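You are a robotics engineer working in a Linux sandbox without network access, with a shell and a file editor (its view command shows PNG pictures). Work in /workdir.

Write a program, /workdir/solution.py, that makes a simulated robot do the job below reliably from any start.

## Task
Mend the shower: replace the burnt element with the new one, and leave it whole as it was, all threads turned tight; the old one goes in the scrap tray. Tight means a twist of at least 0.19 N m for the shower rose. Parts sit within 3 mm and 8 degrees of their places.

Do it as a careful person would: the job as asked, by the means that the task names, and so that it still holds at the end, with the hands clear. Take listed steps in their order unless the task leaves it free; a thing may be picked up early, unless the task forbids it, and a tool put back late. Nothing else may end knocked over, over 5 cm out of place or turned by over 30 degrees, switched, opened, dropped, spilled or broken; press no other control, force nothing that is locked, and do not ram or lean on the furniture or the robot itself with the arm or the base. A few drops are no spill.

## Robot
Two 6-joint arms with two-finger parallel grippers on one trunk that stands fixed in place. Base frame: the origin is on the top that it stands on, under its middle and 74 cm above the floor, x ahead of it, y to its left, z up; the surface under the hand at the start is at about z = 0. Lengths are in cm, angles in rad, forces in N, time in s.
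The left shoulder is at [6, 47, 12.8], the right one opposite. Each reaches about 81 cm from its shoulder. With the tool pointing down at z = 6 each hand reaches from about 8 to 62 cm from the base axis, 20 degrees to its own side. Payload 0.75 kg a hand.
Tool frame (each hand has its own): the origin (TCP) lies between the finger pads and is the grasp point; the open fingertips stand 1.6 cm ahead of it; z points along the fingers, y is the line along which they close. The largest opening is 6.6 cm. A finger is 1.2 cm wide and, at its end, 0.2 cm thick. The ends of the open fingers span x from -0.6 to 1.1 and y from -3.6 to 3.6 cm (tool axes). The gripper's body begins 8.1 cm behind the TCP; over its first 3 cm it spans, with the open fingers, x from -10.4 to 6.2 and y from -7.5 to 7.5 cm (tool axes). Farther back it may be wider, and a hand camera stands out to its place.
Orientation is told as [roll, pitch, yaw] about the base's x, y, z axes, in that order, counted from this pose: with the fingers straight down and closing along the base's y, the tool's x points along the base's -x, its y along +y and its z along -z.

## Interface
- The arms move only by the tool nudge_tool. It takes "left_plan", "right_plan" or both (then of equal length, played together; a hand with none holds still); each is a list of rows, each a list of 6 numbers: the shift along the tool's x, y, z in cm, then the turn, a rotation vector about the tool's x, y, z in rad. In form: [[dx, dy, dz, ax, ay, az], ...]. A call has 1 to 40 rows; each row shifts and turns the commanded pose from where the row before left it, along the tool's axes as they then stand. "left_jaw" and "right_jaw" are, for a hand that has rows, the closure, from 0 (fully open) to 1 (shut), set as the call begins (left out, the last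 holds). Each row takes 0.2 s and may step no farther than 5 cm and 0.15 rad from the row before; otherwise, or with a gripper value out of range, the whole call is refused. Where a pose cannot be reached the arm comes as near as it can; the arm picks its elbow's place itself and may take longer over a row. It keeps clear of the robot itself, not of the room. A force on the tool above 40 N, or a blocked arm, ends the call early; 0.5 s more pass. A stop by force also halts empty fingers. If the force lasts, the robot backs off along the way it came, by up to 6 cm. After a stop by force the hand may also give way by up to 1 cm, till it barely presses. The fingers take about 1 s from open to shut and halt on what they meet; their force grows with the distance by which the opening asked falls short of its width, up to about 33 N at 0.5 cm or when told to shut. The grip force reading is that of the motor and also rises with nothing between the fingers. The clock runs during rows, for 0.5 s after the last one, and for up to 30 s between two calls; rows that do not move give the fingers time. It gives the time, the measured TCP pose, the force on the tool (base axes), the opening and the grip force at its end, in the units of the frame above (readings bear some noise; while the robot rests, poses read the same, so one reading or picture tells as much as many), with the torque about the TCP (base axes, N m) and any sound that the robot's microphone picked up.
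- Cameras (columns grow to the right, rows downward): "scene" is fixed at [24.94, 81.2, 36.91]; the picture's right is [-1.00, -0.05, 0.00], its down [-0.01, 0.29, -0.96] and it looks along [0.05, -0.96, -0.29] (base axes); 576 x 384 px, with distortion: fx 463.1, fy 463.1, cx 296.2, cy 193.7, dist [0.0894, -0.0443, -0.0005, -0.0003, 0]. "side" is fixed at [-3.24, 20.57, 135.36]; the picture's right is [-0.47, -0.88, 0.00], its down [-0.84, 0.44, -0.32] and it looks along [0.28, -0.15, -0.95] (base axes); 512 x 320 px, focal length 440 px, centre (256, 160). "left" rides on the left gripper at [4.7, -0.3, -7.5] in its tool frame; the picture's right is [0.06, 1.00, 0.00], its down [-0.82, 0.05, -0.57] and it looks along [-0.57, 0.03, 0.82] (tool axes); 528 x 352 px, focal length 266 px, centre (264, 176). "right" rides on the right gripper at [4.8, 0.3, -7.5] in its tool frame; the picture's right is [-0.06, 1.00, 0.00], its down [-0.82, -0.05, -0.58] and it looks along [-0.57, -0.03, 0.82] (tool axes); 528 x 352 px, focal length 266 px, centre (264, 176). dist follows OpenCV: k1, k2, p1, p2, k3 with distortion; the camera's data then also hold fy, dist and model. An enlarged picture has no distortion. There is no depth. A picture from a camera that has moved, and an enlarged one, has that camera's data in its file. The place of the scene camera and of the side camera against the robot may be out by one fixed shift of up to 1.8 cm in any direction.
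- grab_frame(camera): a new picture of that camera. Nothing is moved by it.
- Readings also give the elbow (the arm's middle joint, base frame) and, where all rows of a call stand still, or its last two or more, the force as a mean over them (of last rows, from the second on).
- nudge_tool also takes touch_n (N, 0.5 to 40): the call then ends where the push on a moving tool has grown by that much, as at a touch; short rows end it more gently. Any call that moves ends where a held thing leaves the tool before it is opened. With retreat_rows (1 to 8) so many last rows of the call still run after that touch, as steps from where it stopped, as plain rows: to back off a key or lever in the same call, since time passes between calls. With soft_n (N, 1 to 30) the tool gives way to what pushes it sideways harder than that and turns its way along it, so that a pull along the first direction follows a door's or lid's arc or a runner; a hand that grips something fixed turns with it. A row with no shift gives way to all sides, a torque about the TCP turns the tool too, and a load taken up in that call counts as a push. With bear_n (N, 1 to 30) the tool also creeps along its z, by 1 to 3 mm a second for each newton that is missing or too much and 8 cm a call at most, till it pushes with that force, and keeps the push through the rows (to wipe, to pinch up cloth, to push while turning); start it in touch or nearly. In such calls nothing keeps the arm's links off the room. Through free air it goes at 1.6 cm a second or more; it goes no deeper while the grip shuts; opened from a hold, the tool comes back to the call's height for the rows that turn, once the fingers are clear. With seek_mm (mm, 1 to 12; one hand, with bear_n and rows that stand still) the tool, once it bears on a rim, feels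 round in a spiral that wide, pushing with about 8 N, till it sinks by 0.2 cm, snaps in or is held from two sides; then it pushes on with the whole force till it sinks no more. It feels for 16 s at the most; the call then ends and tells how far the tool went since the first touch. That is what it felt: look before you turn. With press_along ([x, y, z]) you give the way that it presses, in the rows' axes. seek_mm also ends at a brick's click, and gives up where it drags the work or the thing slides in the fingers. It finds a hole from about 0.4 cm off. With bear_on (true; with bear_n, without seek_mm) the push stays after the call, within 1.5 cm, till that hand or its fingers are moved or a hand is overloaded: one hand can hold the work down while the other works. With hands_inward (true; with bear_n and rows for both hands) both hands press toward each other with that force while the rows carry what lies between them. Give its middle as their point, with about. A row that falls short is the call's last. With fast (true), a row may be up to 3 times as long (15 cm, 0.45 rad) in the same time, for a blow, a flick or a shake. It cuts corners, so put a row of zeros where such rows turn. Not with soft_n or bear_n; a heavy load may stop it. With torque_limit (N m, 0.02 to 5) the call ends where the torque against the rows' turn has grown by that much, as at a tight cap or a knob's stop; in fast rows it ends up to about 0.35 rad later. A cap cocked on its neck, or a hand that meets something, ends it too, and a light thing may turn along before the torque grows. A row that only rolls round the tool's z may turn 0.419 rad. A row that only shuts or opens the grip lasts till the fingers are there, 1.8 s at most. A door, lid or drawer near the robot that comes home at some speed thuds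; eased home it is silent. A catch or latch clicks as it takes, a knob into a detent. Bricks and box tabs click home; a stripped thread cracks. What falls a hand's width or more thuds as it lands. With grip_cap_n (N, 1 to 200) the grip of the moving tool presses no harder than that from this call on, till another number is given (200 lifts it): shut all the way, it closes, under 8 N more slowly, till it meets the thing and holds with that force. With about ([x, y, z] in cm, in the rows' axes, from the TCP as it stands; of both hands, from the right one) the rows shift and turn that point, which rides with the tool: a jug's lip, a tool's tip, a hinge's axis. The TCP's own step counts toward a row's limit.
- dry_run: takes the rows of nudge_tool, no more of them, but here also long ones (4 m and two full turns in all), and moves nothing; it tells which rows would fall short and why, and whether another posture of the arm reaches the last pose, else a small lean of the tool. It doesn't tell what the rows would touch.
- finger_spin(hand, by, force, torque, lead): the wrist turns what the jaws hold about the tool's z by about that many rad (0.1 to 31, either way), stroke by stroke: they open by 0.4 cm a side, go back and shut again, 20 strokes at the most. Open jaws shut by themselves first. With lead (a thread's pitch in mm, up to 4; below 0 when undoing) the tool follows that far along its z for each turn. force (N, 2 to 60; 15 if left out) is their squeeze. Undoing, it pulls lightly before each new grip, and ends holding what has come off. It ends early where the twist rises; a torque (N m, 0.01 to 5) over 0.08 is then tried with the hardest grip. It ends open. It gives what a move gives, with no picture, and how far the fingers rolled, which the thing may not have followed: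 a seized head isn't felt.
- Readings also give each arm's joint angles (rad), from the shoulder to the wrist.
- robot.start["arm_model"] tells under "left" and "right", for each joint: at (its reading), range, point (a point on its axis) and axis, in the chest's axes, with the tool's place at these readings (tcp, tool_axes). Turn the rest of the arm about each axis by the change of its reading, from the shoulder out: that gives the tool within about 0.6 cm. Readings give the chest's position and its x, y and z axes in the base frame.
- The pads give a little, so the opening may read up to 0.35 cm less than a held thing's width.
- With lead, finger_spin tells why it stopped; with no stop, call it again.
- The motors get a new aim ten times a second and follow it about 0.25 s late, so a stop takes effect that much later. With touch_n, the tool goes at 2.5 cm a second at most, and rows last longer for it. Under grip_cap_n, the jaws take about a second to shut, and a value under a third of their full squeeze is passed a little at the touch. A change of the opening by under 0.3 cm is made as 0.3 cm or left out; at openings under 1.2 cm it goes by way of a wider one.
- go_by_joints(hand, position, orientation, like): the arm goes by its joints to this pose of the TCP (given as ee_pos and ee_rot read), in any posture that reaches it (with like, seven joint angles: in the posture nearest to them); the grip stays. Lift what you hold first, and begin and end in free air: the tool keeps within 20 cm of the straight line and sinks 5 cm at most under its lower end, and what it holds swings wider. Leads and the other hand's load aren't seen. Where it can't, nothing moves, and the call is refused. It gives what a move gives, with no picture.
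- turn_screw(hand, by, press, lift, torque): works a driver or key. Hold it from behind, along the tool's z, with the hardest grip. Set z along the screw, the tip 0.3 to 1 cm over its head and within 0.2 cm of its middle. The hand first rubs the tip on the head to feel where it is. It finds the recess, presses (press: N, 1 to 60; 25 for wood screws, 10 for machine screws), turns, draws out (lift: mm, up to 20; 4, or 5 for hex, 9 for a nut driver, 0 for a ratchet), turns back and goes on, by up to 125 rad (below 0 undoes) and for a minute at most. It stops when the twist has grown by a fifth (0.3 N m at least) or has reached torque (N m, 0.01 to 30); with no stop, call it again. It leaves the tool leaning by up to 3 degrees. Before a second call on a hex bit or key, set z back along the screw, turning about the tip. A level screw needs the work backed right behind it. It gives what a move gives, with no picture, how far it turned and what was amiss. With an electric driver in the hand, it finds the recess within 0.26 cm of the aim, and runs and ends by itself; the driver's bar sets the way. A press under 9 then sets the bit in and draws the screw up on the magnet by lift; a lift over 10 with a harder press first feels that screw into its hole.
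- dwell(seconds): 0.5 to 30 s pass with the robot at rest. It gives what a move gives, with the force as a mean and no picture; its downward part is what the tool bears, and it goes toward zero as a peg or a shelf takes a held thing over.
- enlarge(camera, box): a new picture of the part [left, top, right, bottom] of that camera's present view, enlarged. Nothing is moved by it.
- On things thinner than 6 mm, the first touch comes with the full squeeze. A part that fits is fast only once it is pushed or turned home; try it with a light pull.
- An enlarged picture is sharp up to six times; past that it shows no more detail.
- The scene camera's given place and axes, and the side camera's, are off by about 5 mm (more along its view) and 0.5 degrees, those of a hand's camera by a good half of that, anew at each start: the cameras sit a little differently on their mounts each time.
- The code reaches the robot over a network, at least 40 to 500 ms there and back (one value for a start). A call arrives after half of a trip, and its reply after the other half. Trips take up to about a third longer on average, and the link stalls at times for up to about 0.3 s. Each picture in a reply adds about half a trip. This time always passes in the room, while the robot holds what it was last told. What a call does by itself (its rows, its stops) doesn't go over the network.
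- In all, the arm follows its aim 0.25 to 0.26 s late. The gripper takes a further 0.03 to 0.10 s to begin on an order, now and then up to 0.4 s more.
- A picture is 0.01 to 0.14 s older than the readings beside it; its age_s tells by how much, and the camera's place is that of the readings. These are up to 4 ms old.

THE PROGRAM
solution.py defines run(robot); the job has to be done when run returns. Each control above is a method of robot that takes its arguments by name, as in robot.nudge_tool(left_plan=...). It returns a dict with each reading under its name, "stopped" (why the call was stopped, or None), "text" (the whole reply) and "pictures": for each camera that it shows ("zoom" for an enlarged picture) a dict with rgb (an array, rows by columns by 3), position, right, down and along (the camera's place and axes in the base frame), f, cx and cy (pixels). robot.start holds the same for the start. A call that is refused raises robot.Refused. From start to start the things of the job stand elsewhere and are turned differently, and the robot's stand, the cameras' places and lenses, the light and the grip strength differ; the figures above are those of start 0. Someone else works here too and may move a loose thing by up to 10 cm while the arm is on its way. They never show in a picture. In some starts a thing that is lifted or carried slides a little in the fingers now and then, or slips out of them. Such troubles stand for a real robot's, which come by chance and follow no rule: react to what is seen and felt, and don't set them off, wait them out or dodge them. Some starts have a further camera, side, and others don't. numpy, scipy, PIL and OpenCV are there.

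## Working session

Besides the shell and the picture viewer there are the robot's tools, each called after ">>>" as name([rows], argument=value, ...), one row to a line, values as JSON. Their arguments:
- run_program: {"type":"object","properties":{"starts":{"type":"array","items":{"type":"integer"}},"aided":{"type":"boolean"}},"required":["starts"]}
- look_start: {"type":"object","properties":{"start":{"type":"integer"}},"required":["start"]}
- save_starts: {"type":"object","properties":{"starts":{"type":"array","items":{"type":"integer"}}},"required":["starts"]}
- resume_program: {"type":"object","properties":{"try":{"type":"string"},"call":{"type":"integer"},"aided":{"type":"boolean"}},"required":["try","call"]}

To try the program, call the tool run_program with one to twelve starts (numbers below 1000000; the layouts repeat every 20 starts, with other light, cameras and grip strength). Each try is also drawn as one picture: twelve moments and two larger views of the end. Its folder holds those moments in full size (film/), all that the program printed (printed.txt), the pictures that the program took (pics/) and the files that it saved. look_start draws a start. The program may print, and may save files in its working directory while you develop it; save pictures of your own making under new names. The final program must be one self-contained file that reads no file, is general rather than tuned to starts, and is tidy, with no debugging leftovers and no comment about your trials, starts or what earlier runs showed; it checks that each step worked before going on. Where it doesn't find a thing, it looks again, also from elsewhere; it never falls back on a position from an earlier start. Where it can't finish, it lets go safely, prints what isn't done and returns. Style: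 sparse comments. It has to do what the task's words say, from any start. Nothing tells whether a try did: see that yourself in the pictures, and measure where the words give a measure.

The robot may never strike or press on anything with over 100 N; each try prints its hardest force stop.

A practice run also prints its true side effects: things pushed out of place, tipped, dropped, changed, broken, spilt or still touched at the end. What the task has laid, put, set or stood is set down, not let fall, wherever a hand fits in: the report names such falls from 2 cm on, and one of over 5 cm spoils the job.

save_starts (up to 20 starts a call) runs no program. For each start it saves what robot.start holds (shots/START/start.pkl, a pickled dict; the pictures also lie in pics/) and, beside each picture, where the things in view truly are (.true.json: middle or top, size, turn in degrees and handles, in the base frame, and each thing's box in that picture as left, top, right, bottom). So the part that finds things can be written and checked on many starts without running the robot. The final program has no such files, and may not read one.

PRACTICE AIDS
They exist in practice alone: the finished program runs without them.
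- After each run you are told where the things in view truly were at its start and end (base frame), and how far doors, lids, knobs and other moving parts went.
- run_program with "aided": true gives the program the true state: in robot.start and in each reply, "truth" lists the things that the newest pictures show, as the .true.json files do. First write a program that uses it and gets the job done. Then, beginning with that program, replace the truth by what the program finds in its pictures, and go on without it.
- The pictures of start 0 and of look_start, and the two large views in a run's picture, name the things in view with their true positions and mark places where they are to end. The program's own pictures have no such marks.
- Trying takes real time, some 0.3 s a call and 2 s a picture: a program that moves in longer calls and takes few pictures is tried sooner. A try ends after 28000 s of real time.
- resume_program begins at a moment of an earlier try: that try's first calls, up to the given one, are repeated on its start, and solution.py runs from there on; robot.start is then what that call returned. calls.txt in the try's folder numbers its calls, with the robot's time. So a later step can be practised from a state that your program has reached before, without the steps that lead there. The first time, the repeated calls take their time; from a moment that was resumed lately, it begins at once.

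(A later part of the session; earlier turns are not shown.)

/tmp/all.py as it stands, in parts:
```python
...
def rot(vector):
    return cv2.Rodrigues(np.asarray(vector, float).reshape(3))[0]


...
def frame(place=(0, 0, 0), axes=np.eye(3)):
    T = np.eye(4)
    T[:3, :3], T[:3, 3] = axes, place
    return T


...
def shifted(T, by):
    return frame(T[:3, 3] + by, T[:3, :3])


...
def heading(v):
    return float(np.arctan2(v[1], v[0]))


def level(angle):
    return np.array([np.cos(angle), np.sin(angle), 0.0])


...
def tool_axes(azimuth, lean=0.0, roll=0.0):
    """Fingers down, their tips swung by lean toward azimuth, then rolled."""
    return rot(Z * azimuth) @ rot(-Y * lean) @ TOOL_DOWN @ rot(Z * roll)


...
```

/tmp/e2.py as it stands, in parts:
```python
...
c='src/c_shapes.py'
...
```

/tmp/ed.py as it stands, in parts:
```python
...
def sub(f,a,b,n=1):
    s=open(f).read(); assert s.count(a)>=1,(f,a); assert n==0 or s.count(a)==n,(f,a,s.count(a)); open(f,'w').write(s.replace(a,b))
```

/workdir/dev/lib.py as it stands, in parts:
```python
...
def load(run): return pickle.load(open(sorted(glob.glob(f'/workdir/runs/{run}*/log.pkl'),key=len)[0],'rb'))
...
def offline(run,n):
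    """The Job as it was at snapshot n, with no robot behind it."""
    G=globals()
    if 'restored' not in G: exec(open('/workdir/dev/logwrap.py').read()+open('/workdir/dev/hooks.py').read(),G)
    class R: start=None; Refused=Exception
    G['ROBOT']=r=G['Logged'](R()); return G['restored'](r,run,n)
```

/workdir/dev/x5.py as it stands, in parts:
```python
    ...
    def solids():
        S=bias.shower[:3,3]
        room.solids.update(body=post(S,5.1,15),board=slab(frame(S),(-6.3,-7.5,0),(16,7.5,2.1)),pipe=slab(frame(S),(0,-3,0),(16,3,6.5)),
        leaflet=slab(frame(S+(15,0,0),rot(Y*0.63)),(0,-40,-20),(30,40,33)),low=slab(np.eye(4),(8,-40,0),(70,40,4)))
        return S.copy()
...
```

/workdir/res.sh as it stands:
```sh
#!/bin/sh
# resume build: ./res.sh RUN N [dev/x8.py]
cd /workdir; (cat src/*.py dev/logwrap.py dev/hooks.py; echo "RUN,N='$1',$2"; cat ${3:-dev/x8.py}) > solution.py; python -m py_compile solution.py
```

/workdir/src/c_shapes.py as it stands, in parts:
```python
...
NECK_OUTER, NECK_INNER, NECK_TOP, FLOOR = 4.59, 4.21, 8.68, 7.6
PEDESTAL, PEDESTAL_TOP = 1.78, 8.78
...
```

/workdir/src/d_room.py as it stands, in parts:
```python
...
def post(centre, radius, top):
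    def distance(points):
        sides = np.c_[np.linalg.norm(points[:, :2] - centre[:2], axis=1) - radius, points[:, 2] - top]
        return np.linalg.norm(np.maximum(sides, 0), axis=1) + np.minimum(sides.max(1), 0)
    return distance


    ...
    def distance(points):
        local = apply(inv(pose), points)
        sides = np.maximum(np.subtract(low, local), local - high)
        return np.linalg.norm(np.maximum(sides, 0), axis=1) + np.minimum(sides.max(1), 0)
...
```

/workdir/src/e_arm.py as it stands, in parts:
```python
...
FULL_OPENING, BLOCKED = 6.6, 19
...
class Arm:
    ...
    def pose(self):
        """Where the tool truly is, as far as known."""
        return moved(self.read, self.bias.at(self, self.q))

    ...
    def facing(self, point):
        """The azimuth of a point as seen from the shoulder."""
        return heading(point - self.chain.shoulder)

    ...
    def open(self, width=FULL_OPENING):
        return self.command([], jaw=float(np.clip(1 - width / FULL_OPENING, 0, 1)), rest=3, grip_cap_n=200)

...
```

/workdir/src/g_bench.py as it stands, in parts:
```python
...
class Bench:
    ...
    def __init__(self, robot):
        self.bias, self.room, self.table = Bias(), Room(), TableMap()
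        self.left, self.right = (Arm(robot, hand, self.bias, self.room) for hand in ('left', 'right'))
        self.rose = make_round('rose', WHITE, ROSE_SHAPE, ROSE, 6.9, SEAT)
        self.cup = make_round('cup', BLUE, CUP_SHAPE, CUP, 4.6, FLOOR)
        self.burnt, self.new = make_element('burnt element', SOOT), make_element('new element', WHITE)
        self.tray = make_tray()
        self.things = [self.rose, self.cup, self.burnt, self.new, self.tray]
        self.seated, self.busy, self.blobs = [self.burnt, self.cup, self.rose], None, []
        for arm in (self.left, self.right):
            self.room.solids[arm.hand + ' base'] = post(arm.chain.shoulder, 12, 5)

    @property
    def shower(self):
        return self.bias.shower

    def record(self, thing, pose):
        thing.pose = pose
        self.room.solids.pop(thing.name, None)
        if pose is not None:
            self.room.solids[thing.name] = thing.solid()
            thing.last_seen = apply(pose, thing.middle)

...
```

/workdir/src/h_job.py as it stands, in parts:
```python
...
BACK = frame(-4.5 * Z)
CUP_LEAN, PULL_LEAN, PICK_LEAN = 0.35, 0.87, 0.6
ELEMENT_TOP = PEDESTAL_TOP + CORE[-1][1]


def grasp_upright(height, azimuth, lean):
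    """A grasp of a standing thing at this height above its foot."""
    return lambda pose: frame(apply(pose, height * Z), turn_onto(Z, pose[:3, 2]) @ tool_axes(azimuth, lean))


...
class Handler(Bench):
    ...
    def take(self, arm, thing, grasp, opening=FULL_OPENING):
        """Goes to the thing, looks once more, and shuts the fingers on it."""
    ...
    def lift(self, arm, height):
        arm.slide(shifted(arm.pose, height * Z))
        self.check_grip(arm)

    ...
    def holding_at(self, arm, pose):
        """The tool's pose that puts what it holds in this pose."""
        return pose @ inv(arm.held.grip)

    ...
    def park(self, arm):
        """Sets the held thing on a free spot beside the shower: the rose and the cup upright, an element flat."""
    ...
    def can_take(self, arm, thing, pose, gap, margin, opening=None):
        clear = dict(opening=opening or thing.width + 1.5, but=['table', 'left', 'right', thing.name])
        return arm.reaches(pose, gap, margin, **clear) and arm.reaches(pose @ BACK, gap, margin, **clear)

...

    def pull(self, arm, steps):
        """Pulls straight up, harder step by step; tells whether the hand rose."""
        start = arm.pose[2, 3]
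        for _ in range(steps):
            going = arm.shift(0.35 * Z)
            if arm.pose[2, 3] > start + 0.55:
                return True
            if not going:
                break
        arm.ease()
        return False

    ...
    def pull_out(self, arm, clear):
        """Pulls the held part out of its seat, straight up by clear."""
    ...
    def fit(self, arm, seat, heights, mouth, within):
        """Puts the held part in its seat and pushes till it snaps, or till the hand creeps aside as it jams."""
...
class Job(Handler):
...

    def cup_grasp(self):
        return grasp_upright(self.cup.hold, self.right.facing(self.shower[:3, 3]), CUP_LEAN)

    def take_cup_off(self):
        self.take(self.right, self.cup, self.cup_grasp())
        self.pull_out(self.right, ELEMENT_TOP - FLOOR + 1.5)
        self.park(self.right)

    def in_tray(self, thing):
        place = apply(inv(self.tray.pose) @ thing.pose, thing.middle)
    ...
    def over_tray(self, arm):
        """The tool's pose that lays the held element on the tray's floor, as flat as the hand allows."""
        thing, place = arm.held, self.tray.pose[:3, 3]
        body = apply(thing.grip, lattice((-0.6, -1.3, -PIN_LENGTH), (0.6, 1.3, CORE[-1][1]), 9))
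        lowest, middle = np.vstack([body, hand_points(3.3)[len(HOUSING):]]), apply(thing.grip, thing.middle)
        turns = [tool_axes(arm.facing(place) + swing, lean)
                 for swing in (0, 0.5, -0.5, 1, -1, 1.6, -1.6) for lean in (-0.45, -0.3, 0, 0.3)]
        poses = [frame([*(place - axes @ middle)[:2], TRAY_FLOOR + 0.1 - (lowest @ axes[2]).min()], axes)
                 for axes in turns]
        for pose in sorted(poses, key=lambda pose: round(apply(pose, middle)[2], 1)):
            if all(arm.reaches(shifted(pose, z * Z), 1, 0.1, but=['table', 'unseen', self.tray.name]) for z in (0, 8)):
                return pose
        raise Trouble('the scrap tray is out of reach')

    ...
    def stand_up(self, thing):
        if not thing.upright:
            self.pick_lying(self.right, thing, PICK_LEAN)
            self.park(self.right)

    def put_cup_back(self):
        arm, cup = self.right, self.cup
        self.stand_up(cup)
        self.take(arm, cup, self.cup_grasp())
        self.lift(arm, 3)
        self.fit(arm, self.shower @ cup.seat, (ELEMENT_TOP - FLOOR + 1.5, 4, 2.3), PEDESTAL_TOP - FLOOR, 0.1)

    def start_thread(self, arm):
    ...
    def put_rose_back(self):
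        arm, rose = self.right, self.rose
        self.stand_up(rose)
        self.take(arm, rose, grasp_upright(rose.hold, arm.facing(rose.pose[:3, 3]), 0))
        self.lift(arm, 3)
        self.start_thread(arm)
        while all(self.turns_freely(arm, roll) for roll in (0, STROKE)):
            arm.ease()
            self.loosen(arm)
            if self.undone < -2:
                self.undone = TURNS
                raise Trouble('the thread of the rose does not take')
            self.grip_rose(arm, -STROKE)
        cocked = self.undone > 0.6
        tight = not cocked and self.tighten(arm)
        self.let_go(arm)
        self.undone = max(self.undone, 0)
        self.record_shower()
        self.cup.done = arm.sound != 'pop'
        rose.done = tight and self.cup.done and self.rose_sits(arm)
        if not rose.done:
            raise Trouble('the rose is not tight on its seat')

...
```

```bash
cd /workdir && cat /tmp/ed.py; python - <<'E'
import sys; sys.path.insert(0,'/tmp')
from ed import sub
sub('src/g_bench.py', """            self.room.solids[arm.hand + ' base'] = post(arm.chain.shoulder, 12, 5)
""", """            self.room.solids[arm.hand + ' base'] = post(arm.chain.shoulder, 12, 5)
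            self.room.solids[arm.hand + ' shoulder'] = post(arm.chain.shoulder, 10, 12)
""")
sub('src/h_job.py', """CUP_LEAN, PULL_LEAN, PICK_LEAN = 0.35, 0.87, 0.6
""", """CUP_LEAN, PULL_LEAN, PICK_LEAN = 0.35, 0.87, 0.6
SWINGS = 0, 0.5, -0.5, 1, -1, 1.6, -1.6
""")
sub('src/h_job.py', """        turns = [tool_axes(arm.facing(place) + swing, lean)
                 for swing in (0, 0.5, -0.5, 1, -1, 1.6, -1.6) for lean in (-0.45, -0.3, 0, 0.3)]
""", """        turns = [tool_axes(arm.facing(place) + swing, lean) for swing in SWINGS for lean in (-0.45, -0.3, 0, 0.3)]
""")
sub('src/h_job.py', """    def pull(self, arm, steps):
""", """    def pick_standing(self, arm, thing, azimuth, lean):
        \"\"\"Picks a standing thing with this lean, after moving it to a roomier spot if need be.\"\"\"
        for leans in ((lean, 0, -0.3, 0.5), (lean,)):
            ways = [(grasp_upright(thing.hold, azimuth + swing, tilt), tilt) for tilt in leans for swing in SWINGS]
            grasp, tilt = next((way for gap in (0.7, 0) for way in ways
                                if self.can_take(arm, thing, way[0](thing.pose), gap, 0.1, FULL_OPENING)), ways[0])
            self.take(arm, thing, grasp)
            self.lift(arm, 3)
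            if tilt == lean:
                return
            self.park(arm)

    def pull(self, arm, steps):
""")
sub('src/h_job.py', """    def cup_grasp(self):
        return grasp_upright(self.cup.hold, self.right.facing(self.shower[:3, 3]), CUP_LEAN)

    def take_cup_off(self):
        self.take(self.right, self.cup, self.cup_grasp())
        self.pull_out(self.right, ELEMENT_TOP - FLOOR + 1.5)
        self.park(self.right)
""", """    def take_cup_off(self):
        arm, cup = self.right, self.cup
        self.take(arm, cup, grasp_upright(cup.hold, arm.facing(self.shower[:3, 3]), CUP_LEAN))
        self.pull_out(arm, ELEMENT_TOP - FLOOR + 1.5)
        self.park(arm)
""")
sub('src/h_job.py', """        self.stand_up(cup)
        self.take(arm, cup, self.cup_grasp())
        self.lift(arm, 3)
        self.fit(arm, self.shower @ cup.seat, (ELEMENT_TOP - FLOOR + 1.5, 4, 2.3), PEDESTAL_TOP - FLOOR, 0.1)
""", """        azimuth, seat = arm.facing(self.shower[:3, 3]), self.shower @ cup.seat
        self.stand_up(cup)
        self.pick_standing(arm, cup, azimuth, CUP_LEAN)
        seat = seat @ frame(axes=rot(Z * (azimuth - heading(-self.holding_at(arm, seat)[:3, 0]))))
        self.fit(arm, seat, (ELEMENT_TOP - FLOOR + 1.5, 4, 2.3), PEDESTAL_TOP - FLOOR, 0.1)
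""")
sub('src/h_job.py', """        self.take(arm, rose, grasp_upright(rose.hold, arm.facing(rose.pose[:3, 3]), 0))
        self.lift(arm, 3)
""", """        self.pick_standing(arm, rose, arm.facing(rose.pose[:3, 3]), 0)
""")
E
awk 'length>120' src/*.py
cat > /tmp/p2.py <<'E'
exec(open('/workdir/dev/lib.py').read())
import collections
for d in sorted(glob.glob('runs/04[24]_*'))[::1]:
    run=d.split('/')[1]; L=load(run)
    for step,name,lean in (('put_cup_back','cup',CUP_LEAN),('put_rose_back','rose',0)):
        ns=[x['n'] for x in L['notes'] if x.get('step')==step]
        if not ns: continue
        J=offline(run,ns[-1]); arm=J.right; th=getattr(J,name); P0=th.pose.copy()
        def choose():
            az=arm.facing(J.shower[:3,3]) if name=='cup' else arm.facing(th.pose[:3,3])
            for gap in (0.7,0):
                for tilt in (lean,0,-0.3,0.5):
                    for s in SWINGS:
                        if J.can_take(arm,th,grasp_upright(th.hold,az+s,tilt)(th.pose),gap,0.1,FULL_OPENING): return (gap,tilt,s)
        base=choose(); C=collections.Counter()
        for a in np.arange(12)*np.pi/6:
            p=shifted(P0,10*level(a))
            if J.room.distance(p[None,:3,3]+Z,['table',name,'left','right','unseen'])<th.high[0]+0.5: continue
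            J.record(th,p); c=choose(); C[c]+=1
            if c is None or c[0]==0: print('   ',name,p[:2,3],c)
        print(run,name,P0[:2,3].round(0),base,dict(C))
E
python /tmp/p2.py 2>&1 | cut -c1-220
```

```text
import re
def sub(f,a,b,n=1):
    s=open(f).read(); assert s.count(a)>=1,(f,a); assert n==0 or s.count(a)==n,(f,a,s.count(a)); open(f,'w').write(s.replace(a,b))
<function run at 0x7fa33db2a0c0> cup [ 24. -34.] (0.7, 0.35, 0) {(0.7, 0.35, -1): 1, (0.7, 0.35, 0): 4, (0.7, 0.35, -0.5): 1, (0.7, -0.3, 0): 1, (0.7, 0.35, 1.6): 1}
Traceback (most recent call last):
  File "/tmp/p2.py", line 8, in <module>
    J=offline(run,ns[-1]); arm=J.right; th=getattr(J,name); P0=th.pose.copy()
  File "<string>", line 70, in offline
  File "<string>", line 79, in restored
IndexError: list index out of range
```

```bash
cd /workdir && sed -i 's/run=d.split/rn=d.split/; s/L=load(run)/L=load(rn)/; s/offline(run,/offline(rn,/; s/print(run,name/print(rn,name/' /tmp/p2.py && python /tmp/p2.py 2>&1 | cut -c1-220
```

```text
042_start520 cup [ 24. -34.] (0.7, 0.35, 0) {(0.7, 0.35, -1): 1, (0.7, 0.35, 0): 4, (0.7, 0.35, -0.5): 1, (0.7, -0.3, 0): 1, (0.7, 0.35, 1.6): 1}
042_start520 rose [ 37. -29.] (0.7, 0, 0) {(0.7, 0, 0): 7}
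042_start521 cup [ 41. -36.] (0.7, 0.35, 0) {(0.7, 0.35, 0): 7, (0.7, 0.35, -0.5): 1, (0.7, 0.35, -1): 1, (0.7, 0, 1): 1}
042_start521 rose [ 27. -31.] (0.7, 0, 0) {(0.7, 0, 0): 8}
    cup [ 60.003 -30.343] None
    cup [ 58.663 -25.343] (0, 0.5, -1)
    cup [ 58.663 -35.343] (0, -0.3, 1.6)
042_start523 cup [ 50. -30.] (0.7, 0.35, 0) {None: 1, (0, 0.5, -1): 1, (0.7, 0.35, 0): 6, (0.7, 0.35, -0.5): 1, (0, -0.3, 1.6): 1}
042_start523 rose [ 37. -25.] (0.7, 0, 0) {(0.7, 0, 0): 9}
042_start524 cup [ 24. -30.] (0.7, 0.35, 0) {(0.7, 0.35, 0.5): 1, (0.7, 0.35, 0): 4, (0.7, 0.35, -1.6): 1, (0.7, -0.3, 0): 2, (0.7, 0.35, 1): 1}
042_start524 rose [ 37. -36.] (0.7, 0, 0) {(0.7, 0, 0): 9}
    cup [ 49.153 -37.095] (0, 0.5, 0)
042_start525 cup [ 40. -42.] (0.7, 0.35, 0) {(0.7, 0, 1): 1, (0, 0.5, 0): 1, (0.7, 0.35, 0): 3, (0.7, 0.35, -0.5): 1, (0.7, -0.3, 1): 1}
042_start525 rose [ 27. -36.] (0.7, 0, 0) {(0.7, 0, 0): 6}
042_start529 cup [ 24. -34.] (0.7, 0.35, 0) {(0.7, 0.35, -0.5): 1, (0.7, 0.35, 0): 6, (0.7, 0.35, 1): 1, (0.7, -0.3, 0): 1, (0.7, 0.35, 1.6): 1}
042_start529 rose [ 42. -34.] (0.7, 0, 0) {(0.7, 0, 0): 6}
042_start532 cup [ 24. -36.] (0.7, 0.35, 0) {(0.7, 0.35, -1): 1, (0.7, 0.35, 0): 4, (0.7, 0.35, -1.6): 1, (0.7, 0.35, 1.6): 1}
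042_start532 rose [ 37. -30.] (0.7, 0, 0) {(0.7, 0, 0): 6}
042_start533 cup [ 22. -34.] (0.7, 0.35, 0) {(0.7, 0.35, 1): 1, (0.7, 0.35, 0): 4, (0.7, 0.35, -1): 1, (0.7, -0.3, 0): 1}
042_start533 rose [ 37. -36.] (0.7, 0, 0) {(0.7, 0, 0): 9}
042_start535 cup [ 24. -32.] (0.7, 0.35, 0) {(0.7, 0.35, 1): 2, (0.7, 0.35, 0): 4, (0.7, -0.3, 0): 1}
042_start535 rose [ 37. -36.] (0.7, 0, 0) {(0.7, 0, 0): 9}
042_start536 cup [ 22. -34.] (0.7, 0.35, 0) {(0.7, 0.35, 1): 1, (0.7, 0.35, 0): 4, (0.7, 0.35, -1): 1, (0.7, -0.3, 0): 1}
042_start536 rose [ 37. -36.] (0.7, 0, 0) {(0.7, 0, 0): 9}
042_start537 cup [ 22. -30.] (0.7, 0.35, 0) {(0.7, 0.35, -1): 1, (0.7, 0.35, 0): 6, (0.7, 0.35, -1.6): 1, (0.7, 0, -0.5): 1}
042_start537 rose [ 37. -30.] (0.7, 0, 0) {(0.7, 0, 0): 8}
042_start538 cup [ 24. -32.] (0.7, 0.35, 0) {(0.7, 0.35, 1): 2, (0.7, 0.35, 0): 4, (0.7, -0.3, 0): 1}
042_start538 rose [ 37. -36.] (0.7, 0, 0) {(0.7, 0, 0): 9}
044_start542 cup [ 27. -30.] (0.7, 0.35, 0) {(0.7, 0.35, -1): 1, (0.7, 0.35, 0): 7, (0.7, 0, 0): 1, (0.7, 0.35, 1.6): 1, (0.7, 0.35, -0.5): 1}
044_start542 rose [ 44. -34.] (0.7, 0, 0) {(0.7, 0, 0): 5}
044_start544 cup [ 23. -30.] (0.7, 0.35, 0) {(0.7, 0.35, 0.5): 1, (0.7, 0.35, 0): 4, (0.7, 0.35, -1.6): 1, (0.7, -0.3, 0): 1, (0.7, 0.35, 1): 1}
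044_start544 rose [ 37. -36.] (0.7, 0, 0) {(0.7, 0, 0): 9}
044_start546 cup [ 22. -26.] (0.7, 0.35, 0) {(0.7, 0.35, -1): 1, (0.7, 0.35, 0): 6, (0.7, 0, 0.5): 1, (0.7, -0.3, 0): 1, (0.7, 0.35, 1.6): 1, (0.7, 0.35, -0.5): 1}
044_start546 rose [ 34. -29.] (0.7, 0, 0) {(0.7, 0, 0): 7}
    cup [  3.605 -32.577] (0, -0.3, 0.5)
044_start547 cup [ 14. -33.] (0.7, -0.3, 0) {(0.7, 0.35, 0): 4, (0.7, 0.35, 1): 1, (0.7, 0.35, -0.5): 1, (0, -0.3, 0.5): 1, (0.7, 0.35, 1.6): 1}
044_start547 rose [ 37. -36.] (0.7, 0, 0) {(0.7, 0, 0): 6}
044_start548 cup [ 24. -30.] (0.7, 0.35, 0) {(0.7, 0.35, 0.5): 1, (0.7, 0.35, 0): 4, (0.7, 0.35, -1.6): 1, (0.7, -0.3, 0): 2, (0.7, 0.35, 1): 1}
044_start548 rose [ 37. -36.] (0.7, 0, 0) {(0.7, 0, 0): 8}
044_start549 cup [ 22. -34.] (0.7, 0.35, 0) {(0.7, 0.35, 1): 1, (0.7, 0.35, 0): 4, (0.7, 0.35, -1): 1, (0.7, -0.3, 0): 1}
044_start549 rose [ 37. -36.] (0.7, 0, 0) {(0.7, 0, 0): 9}
044_start550 cup [ 39. -42.] (0.7, 0.35, 0) {(0.7, 0.35, -0.5): 1, (0.7, 0.35, -1): 1, (0.7, 0.35, 0): 4}
044_start550 rose [ 31. -30.] (0.7, 0, 0) {(0.7, 0, 0): 8}
044_start553 cup [ 23. -30.] (0.7, 0.35, 0) {(0.7, 0.35, 0.5): 1, (0.7, 0.35, 0): 4, (0.7, 0.35, -1.6): 1, (0.7, -0.3, 0): 1, (0.7, 0.35, 1): 1}
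044_start553 rose [ 37. -36.] (0.7, 0, 0) {(0.7, 0, 0): 9}
044_start554 cup [ 41. -32.] (0.7, 0.35, 0) {(0.7, 0.35, 0): 7, (0.7, 0.5, 0.5): 1, (0.7, 0.35, -0.5): 1}
044_start554 rose [ 27. -27.] (0.7, 0, 0) {(0.7, 0, 0): 6}
044_start556 cup [ 21. -34.] (0.7, 0.35, 0) {(0.7, 0.35, 1): 1, (0.7, 0.35, 0): 4, (0.7, 0.35, -1): 1, (0.7, -0.3, 0): 1}
044_start556 rose [ 37. -36.] (0.7, 0, 0) {(0.7, 0, 0): 9}
    cup [ 60.084 -32.256] None
    cup [ 58.744 -27.256] None
    cup [ 58.744 -37.256] (0, -0.3, 1.6)
044_start559 cup [ 50. -32.] (0.7, 0.35, 0) {None: 2, (0.7, 0.35, 0): 6, (0.7, 0.35, -0.5): 1, (0, -0.3, 1.6): 1}
044_start559 rose [ 37. -26.] (0.7, 0, 0) {(0.7, 0, 0): 9}
044_start569 cup [ 22. -34.] (0.7, 0.35, 0) {(0.7, 0.35, -1): 2, (0.7, 0.35, 0): 5, (0.7, -0.3, 0): 1}
044_start569 rose [ 37. -34.] (0.7, 0, 0) {(0.7, 0, 0): 9}
```

```bash
cd /workdir && cat dev/x8.py; sed -n 265,269p runs/044_start547/calls.txt | cut -c1-160; ./res.sh 044_start547 267
```

```text
def explore(robot):
    J=restored(robot,RUN,N)
    try: J.mend()
    except Trouble as t:
        print('GAVE UP', len(robot.calls), t); robot.note(snap=snapshot(J), step='trouble')
265 405.8 s nudge_tool
266 405.9 s enlarge
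267 406.7 s grab_frame
268 408.5 s nudge_tool
269 408.7 s enlarge
```

>>> resume_program(try="044_start547", call=267, aided=true)

```text
start 547: the program ran to its end; ended at 448 s after 47 calls; force stops 0; side effects: none; picture: runs/047_start547/film.png
truly, at the start (base frame, cm): new element middle [42.3, 4.9, 1.0], turned -92.0 degrees; shower rose middle [36.5, -15.0, 11.1], turned -90.0 degrees; shower scrap top [36.5, 18.0, 0.4], turned -90.0 degrees; slotted block middle [35.0, 2.0, 0.8], turned -90.0 degrees; scrap tray middle [36.5, 18.0, 1.5], turned -90.0 degrees; shower leaflet middle [62.0, -11.8, 13.3], turned -95.0 degrees
truly, at the end (base frame, cm): new element middle [36.5, -15.0, 10.5], turned 91.0 degrees; heating cup middle [13.7, -32.2, 3.2], turned -90.0 degrees; shower rose middle [36.9, -35.8, 3.6], turned -85.0 degrees; burnt element middle [36.9, 17.9, 1.4], turned -138.0 degrees; shower scrap top [36.5, 18.0, 0.4], turned -90.0 degrees; scrap tray middle [36.5, 18.0, 1.5], turned -90.0 degrees; slotted block middle [35.0, 2.0, 0.8], turned -90.0 degrees
trouble: lost the cup 269
trouble: lost the cup 274
trouble: lost the cup 279
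trouble: lost the cup 284
trouble: lost the cup 289
trouble: lost the cup 294
trouble: lost the cup 299
trouble: lost the cup 304
trouble: lost the cup 309
trouble: lost the cup 314
GAVE UP 314 lost the cup
real 48 s
```

```bash
cd /workdir; head -40 runs/047_start547/trace.txt | cut -c1-200; cat dev/show.py; python dev/show.py 047_start547 268 280 3 500
```

```text
267 > free_hands
267 > put_cup_back
267 > stand_up cup
267 > take right cup 
269 spot cup sup 0.50 n 80 at [ 13.65 -32.7   -0.41] off [ 0.05  -0.12  -0.009  0.001  0.001  0.   ]
269 TROUBLE lost the cup
269 > free_hands
269 > regain cup
269 > find cup
269 > inspect cup  
271 spot cup sup 0.73 n 142 at [ 13.66 -32.61  -0.43] off 
271 spot cup sup 0.19 n 122 at [ 10.72 -35.01   2.32] off 
272 < inspect 1.0 
272 > put_cup_back
272 > stand_up cup
272 > take right cup 
274 spot cup sup 0.51 n 80 at [ 13.65 -32.7   -0.41] off [-0.006 -0.091  0.027  0.     0.001  0.   ]
274 TROUBLE lost the cup
274 > free_hands
274 > regain cup
274 > find cup
274 > inspect cup  
276 spot cup sup 0.73 n 142 at [ 13.65 -32.57  -0.43] off 
276 spot cup sup 0.22 n 122 at [ 13.73 -35.36   0.62] off 
277 < inspect 1.0 
277 > put_cup_back
277 > stand_up cup
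277 > take right cup 
279 spot cup sup 0.50 n 80 at [ 13.65 -32.69  -0.37] off [ 0.003 -0.12   0.062  0.     0.     0.   ]
279 TROUBLE lost the cup
279 > free_hands
279 > regain cup
279 > find cup
279 > inspect cup  
281 spot cup sup 0.71 n 142 at [ 13.66 -32.55  -0.41] off 
281 spot cup sup 0.27 n 122 at [ 13.84 -35.63   1.2 ] off 
282 < inspect 1.0 
282 > put_cup_back
282 > stand_up cup
282 > take right cup 
exec(open('/workdir/dev/lib.py').read())
# show.py RUN a b [cols w] : pictures between calls a and b with fits drawn
run=sys.argv[1]; a,b=int(sys.argv[2]),int(sys.argv[3]); L=pickle.load(open(f'/workdir/runs/{run}/log.pkl','rb')); ims=[]
for n in L['notes']:
    if a<=n['n']<=b and 'pose' in n and (len(sys.argv)<7 or n['tag'] in sys.argv[6:]):
        im=list(L['calls'][n['n']-1][2]['pictures'].values())[0]['rgb'].copy(); t=f"{n['n']} {n['hand'][0]} {n['tag']}"
        fits=n.get('fits',[])[-3:]
        for (fn,name,pose,sup,px),col in zip(fits,[(255,0,255),(0,255,255),(255,255,0)]):
            t+=f' {sup:.2f}'
            for p in px: 
                u,v=np.rint(np.clip(p,-999,999)).astype(int)
                if 0<=u<im.shape[1] and 0<=v<im.shape[0]: im[v:v+2,u:u+2]=col
        ims.append(label(im,t))
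sheet(ims,cols=int(sys.argv[4]) if len(sys.argv)>4 else 3,w=int(sys.argv[5]) if len(sys.argv)>5 else None)
```

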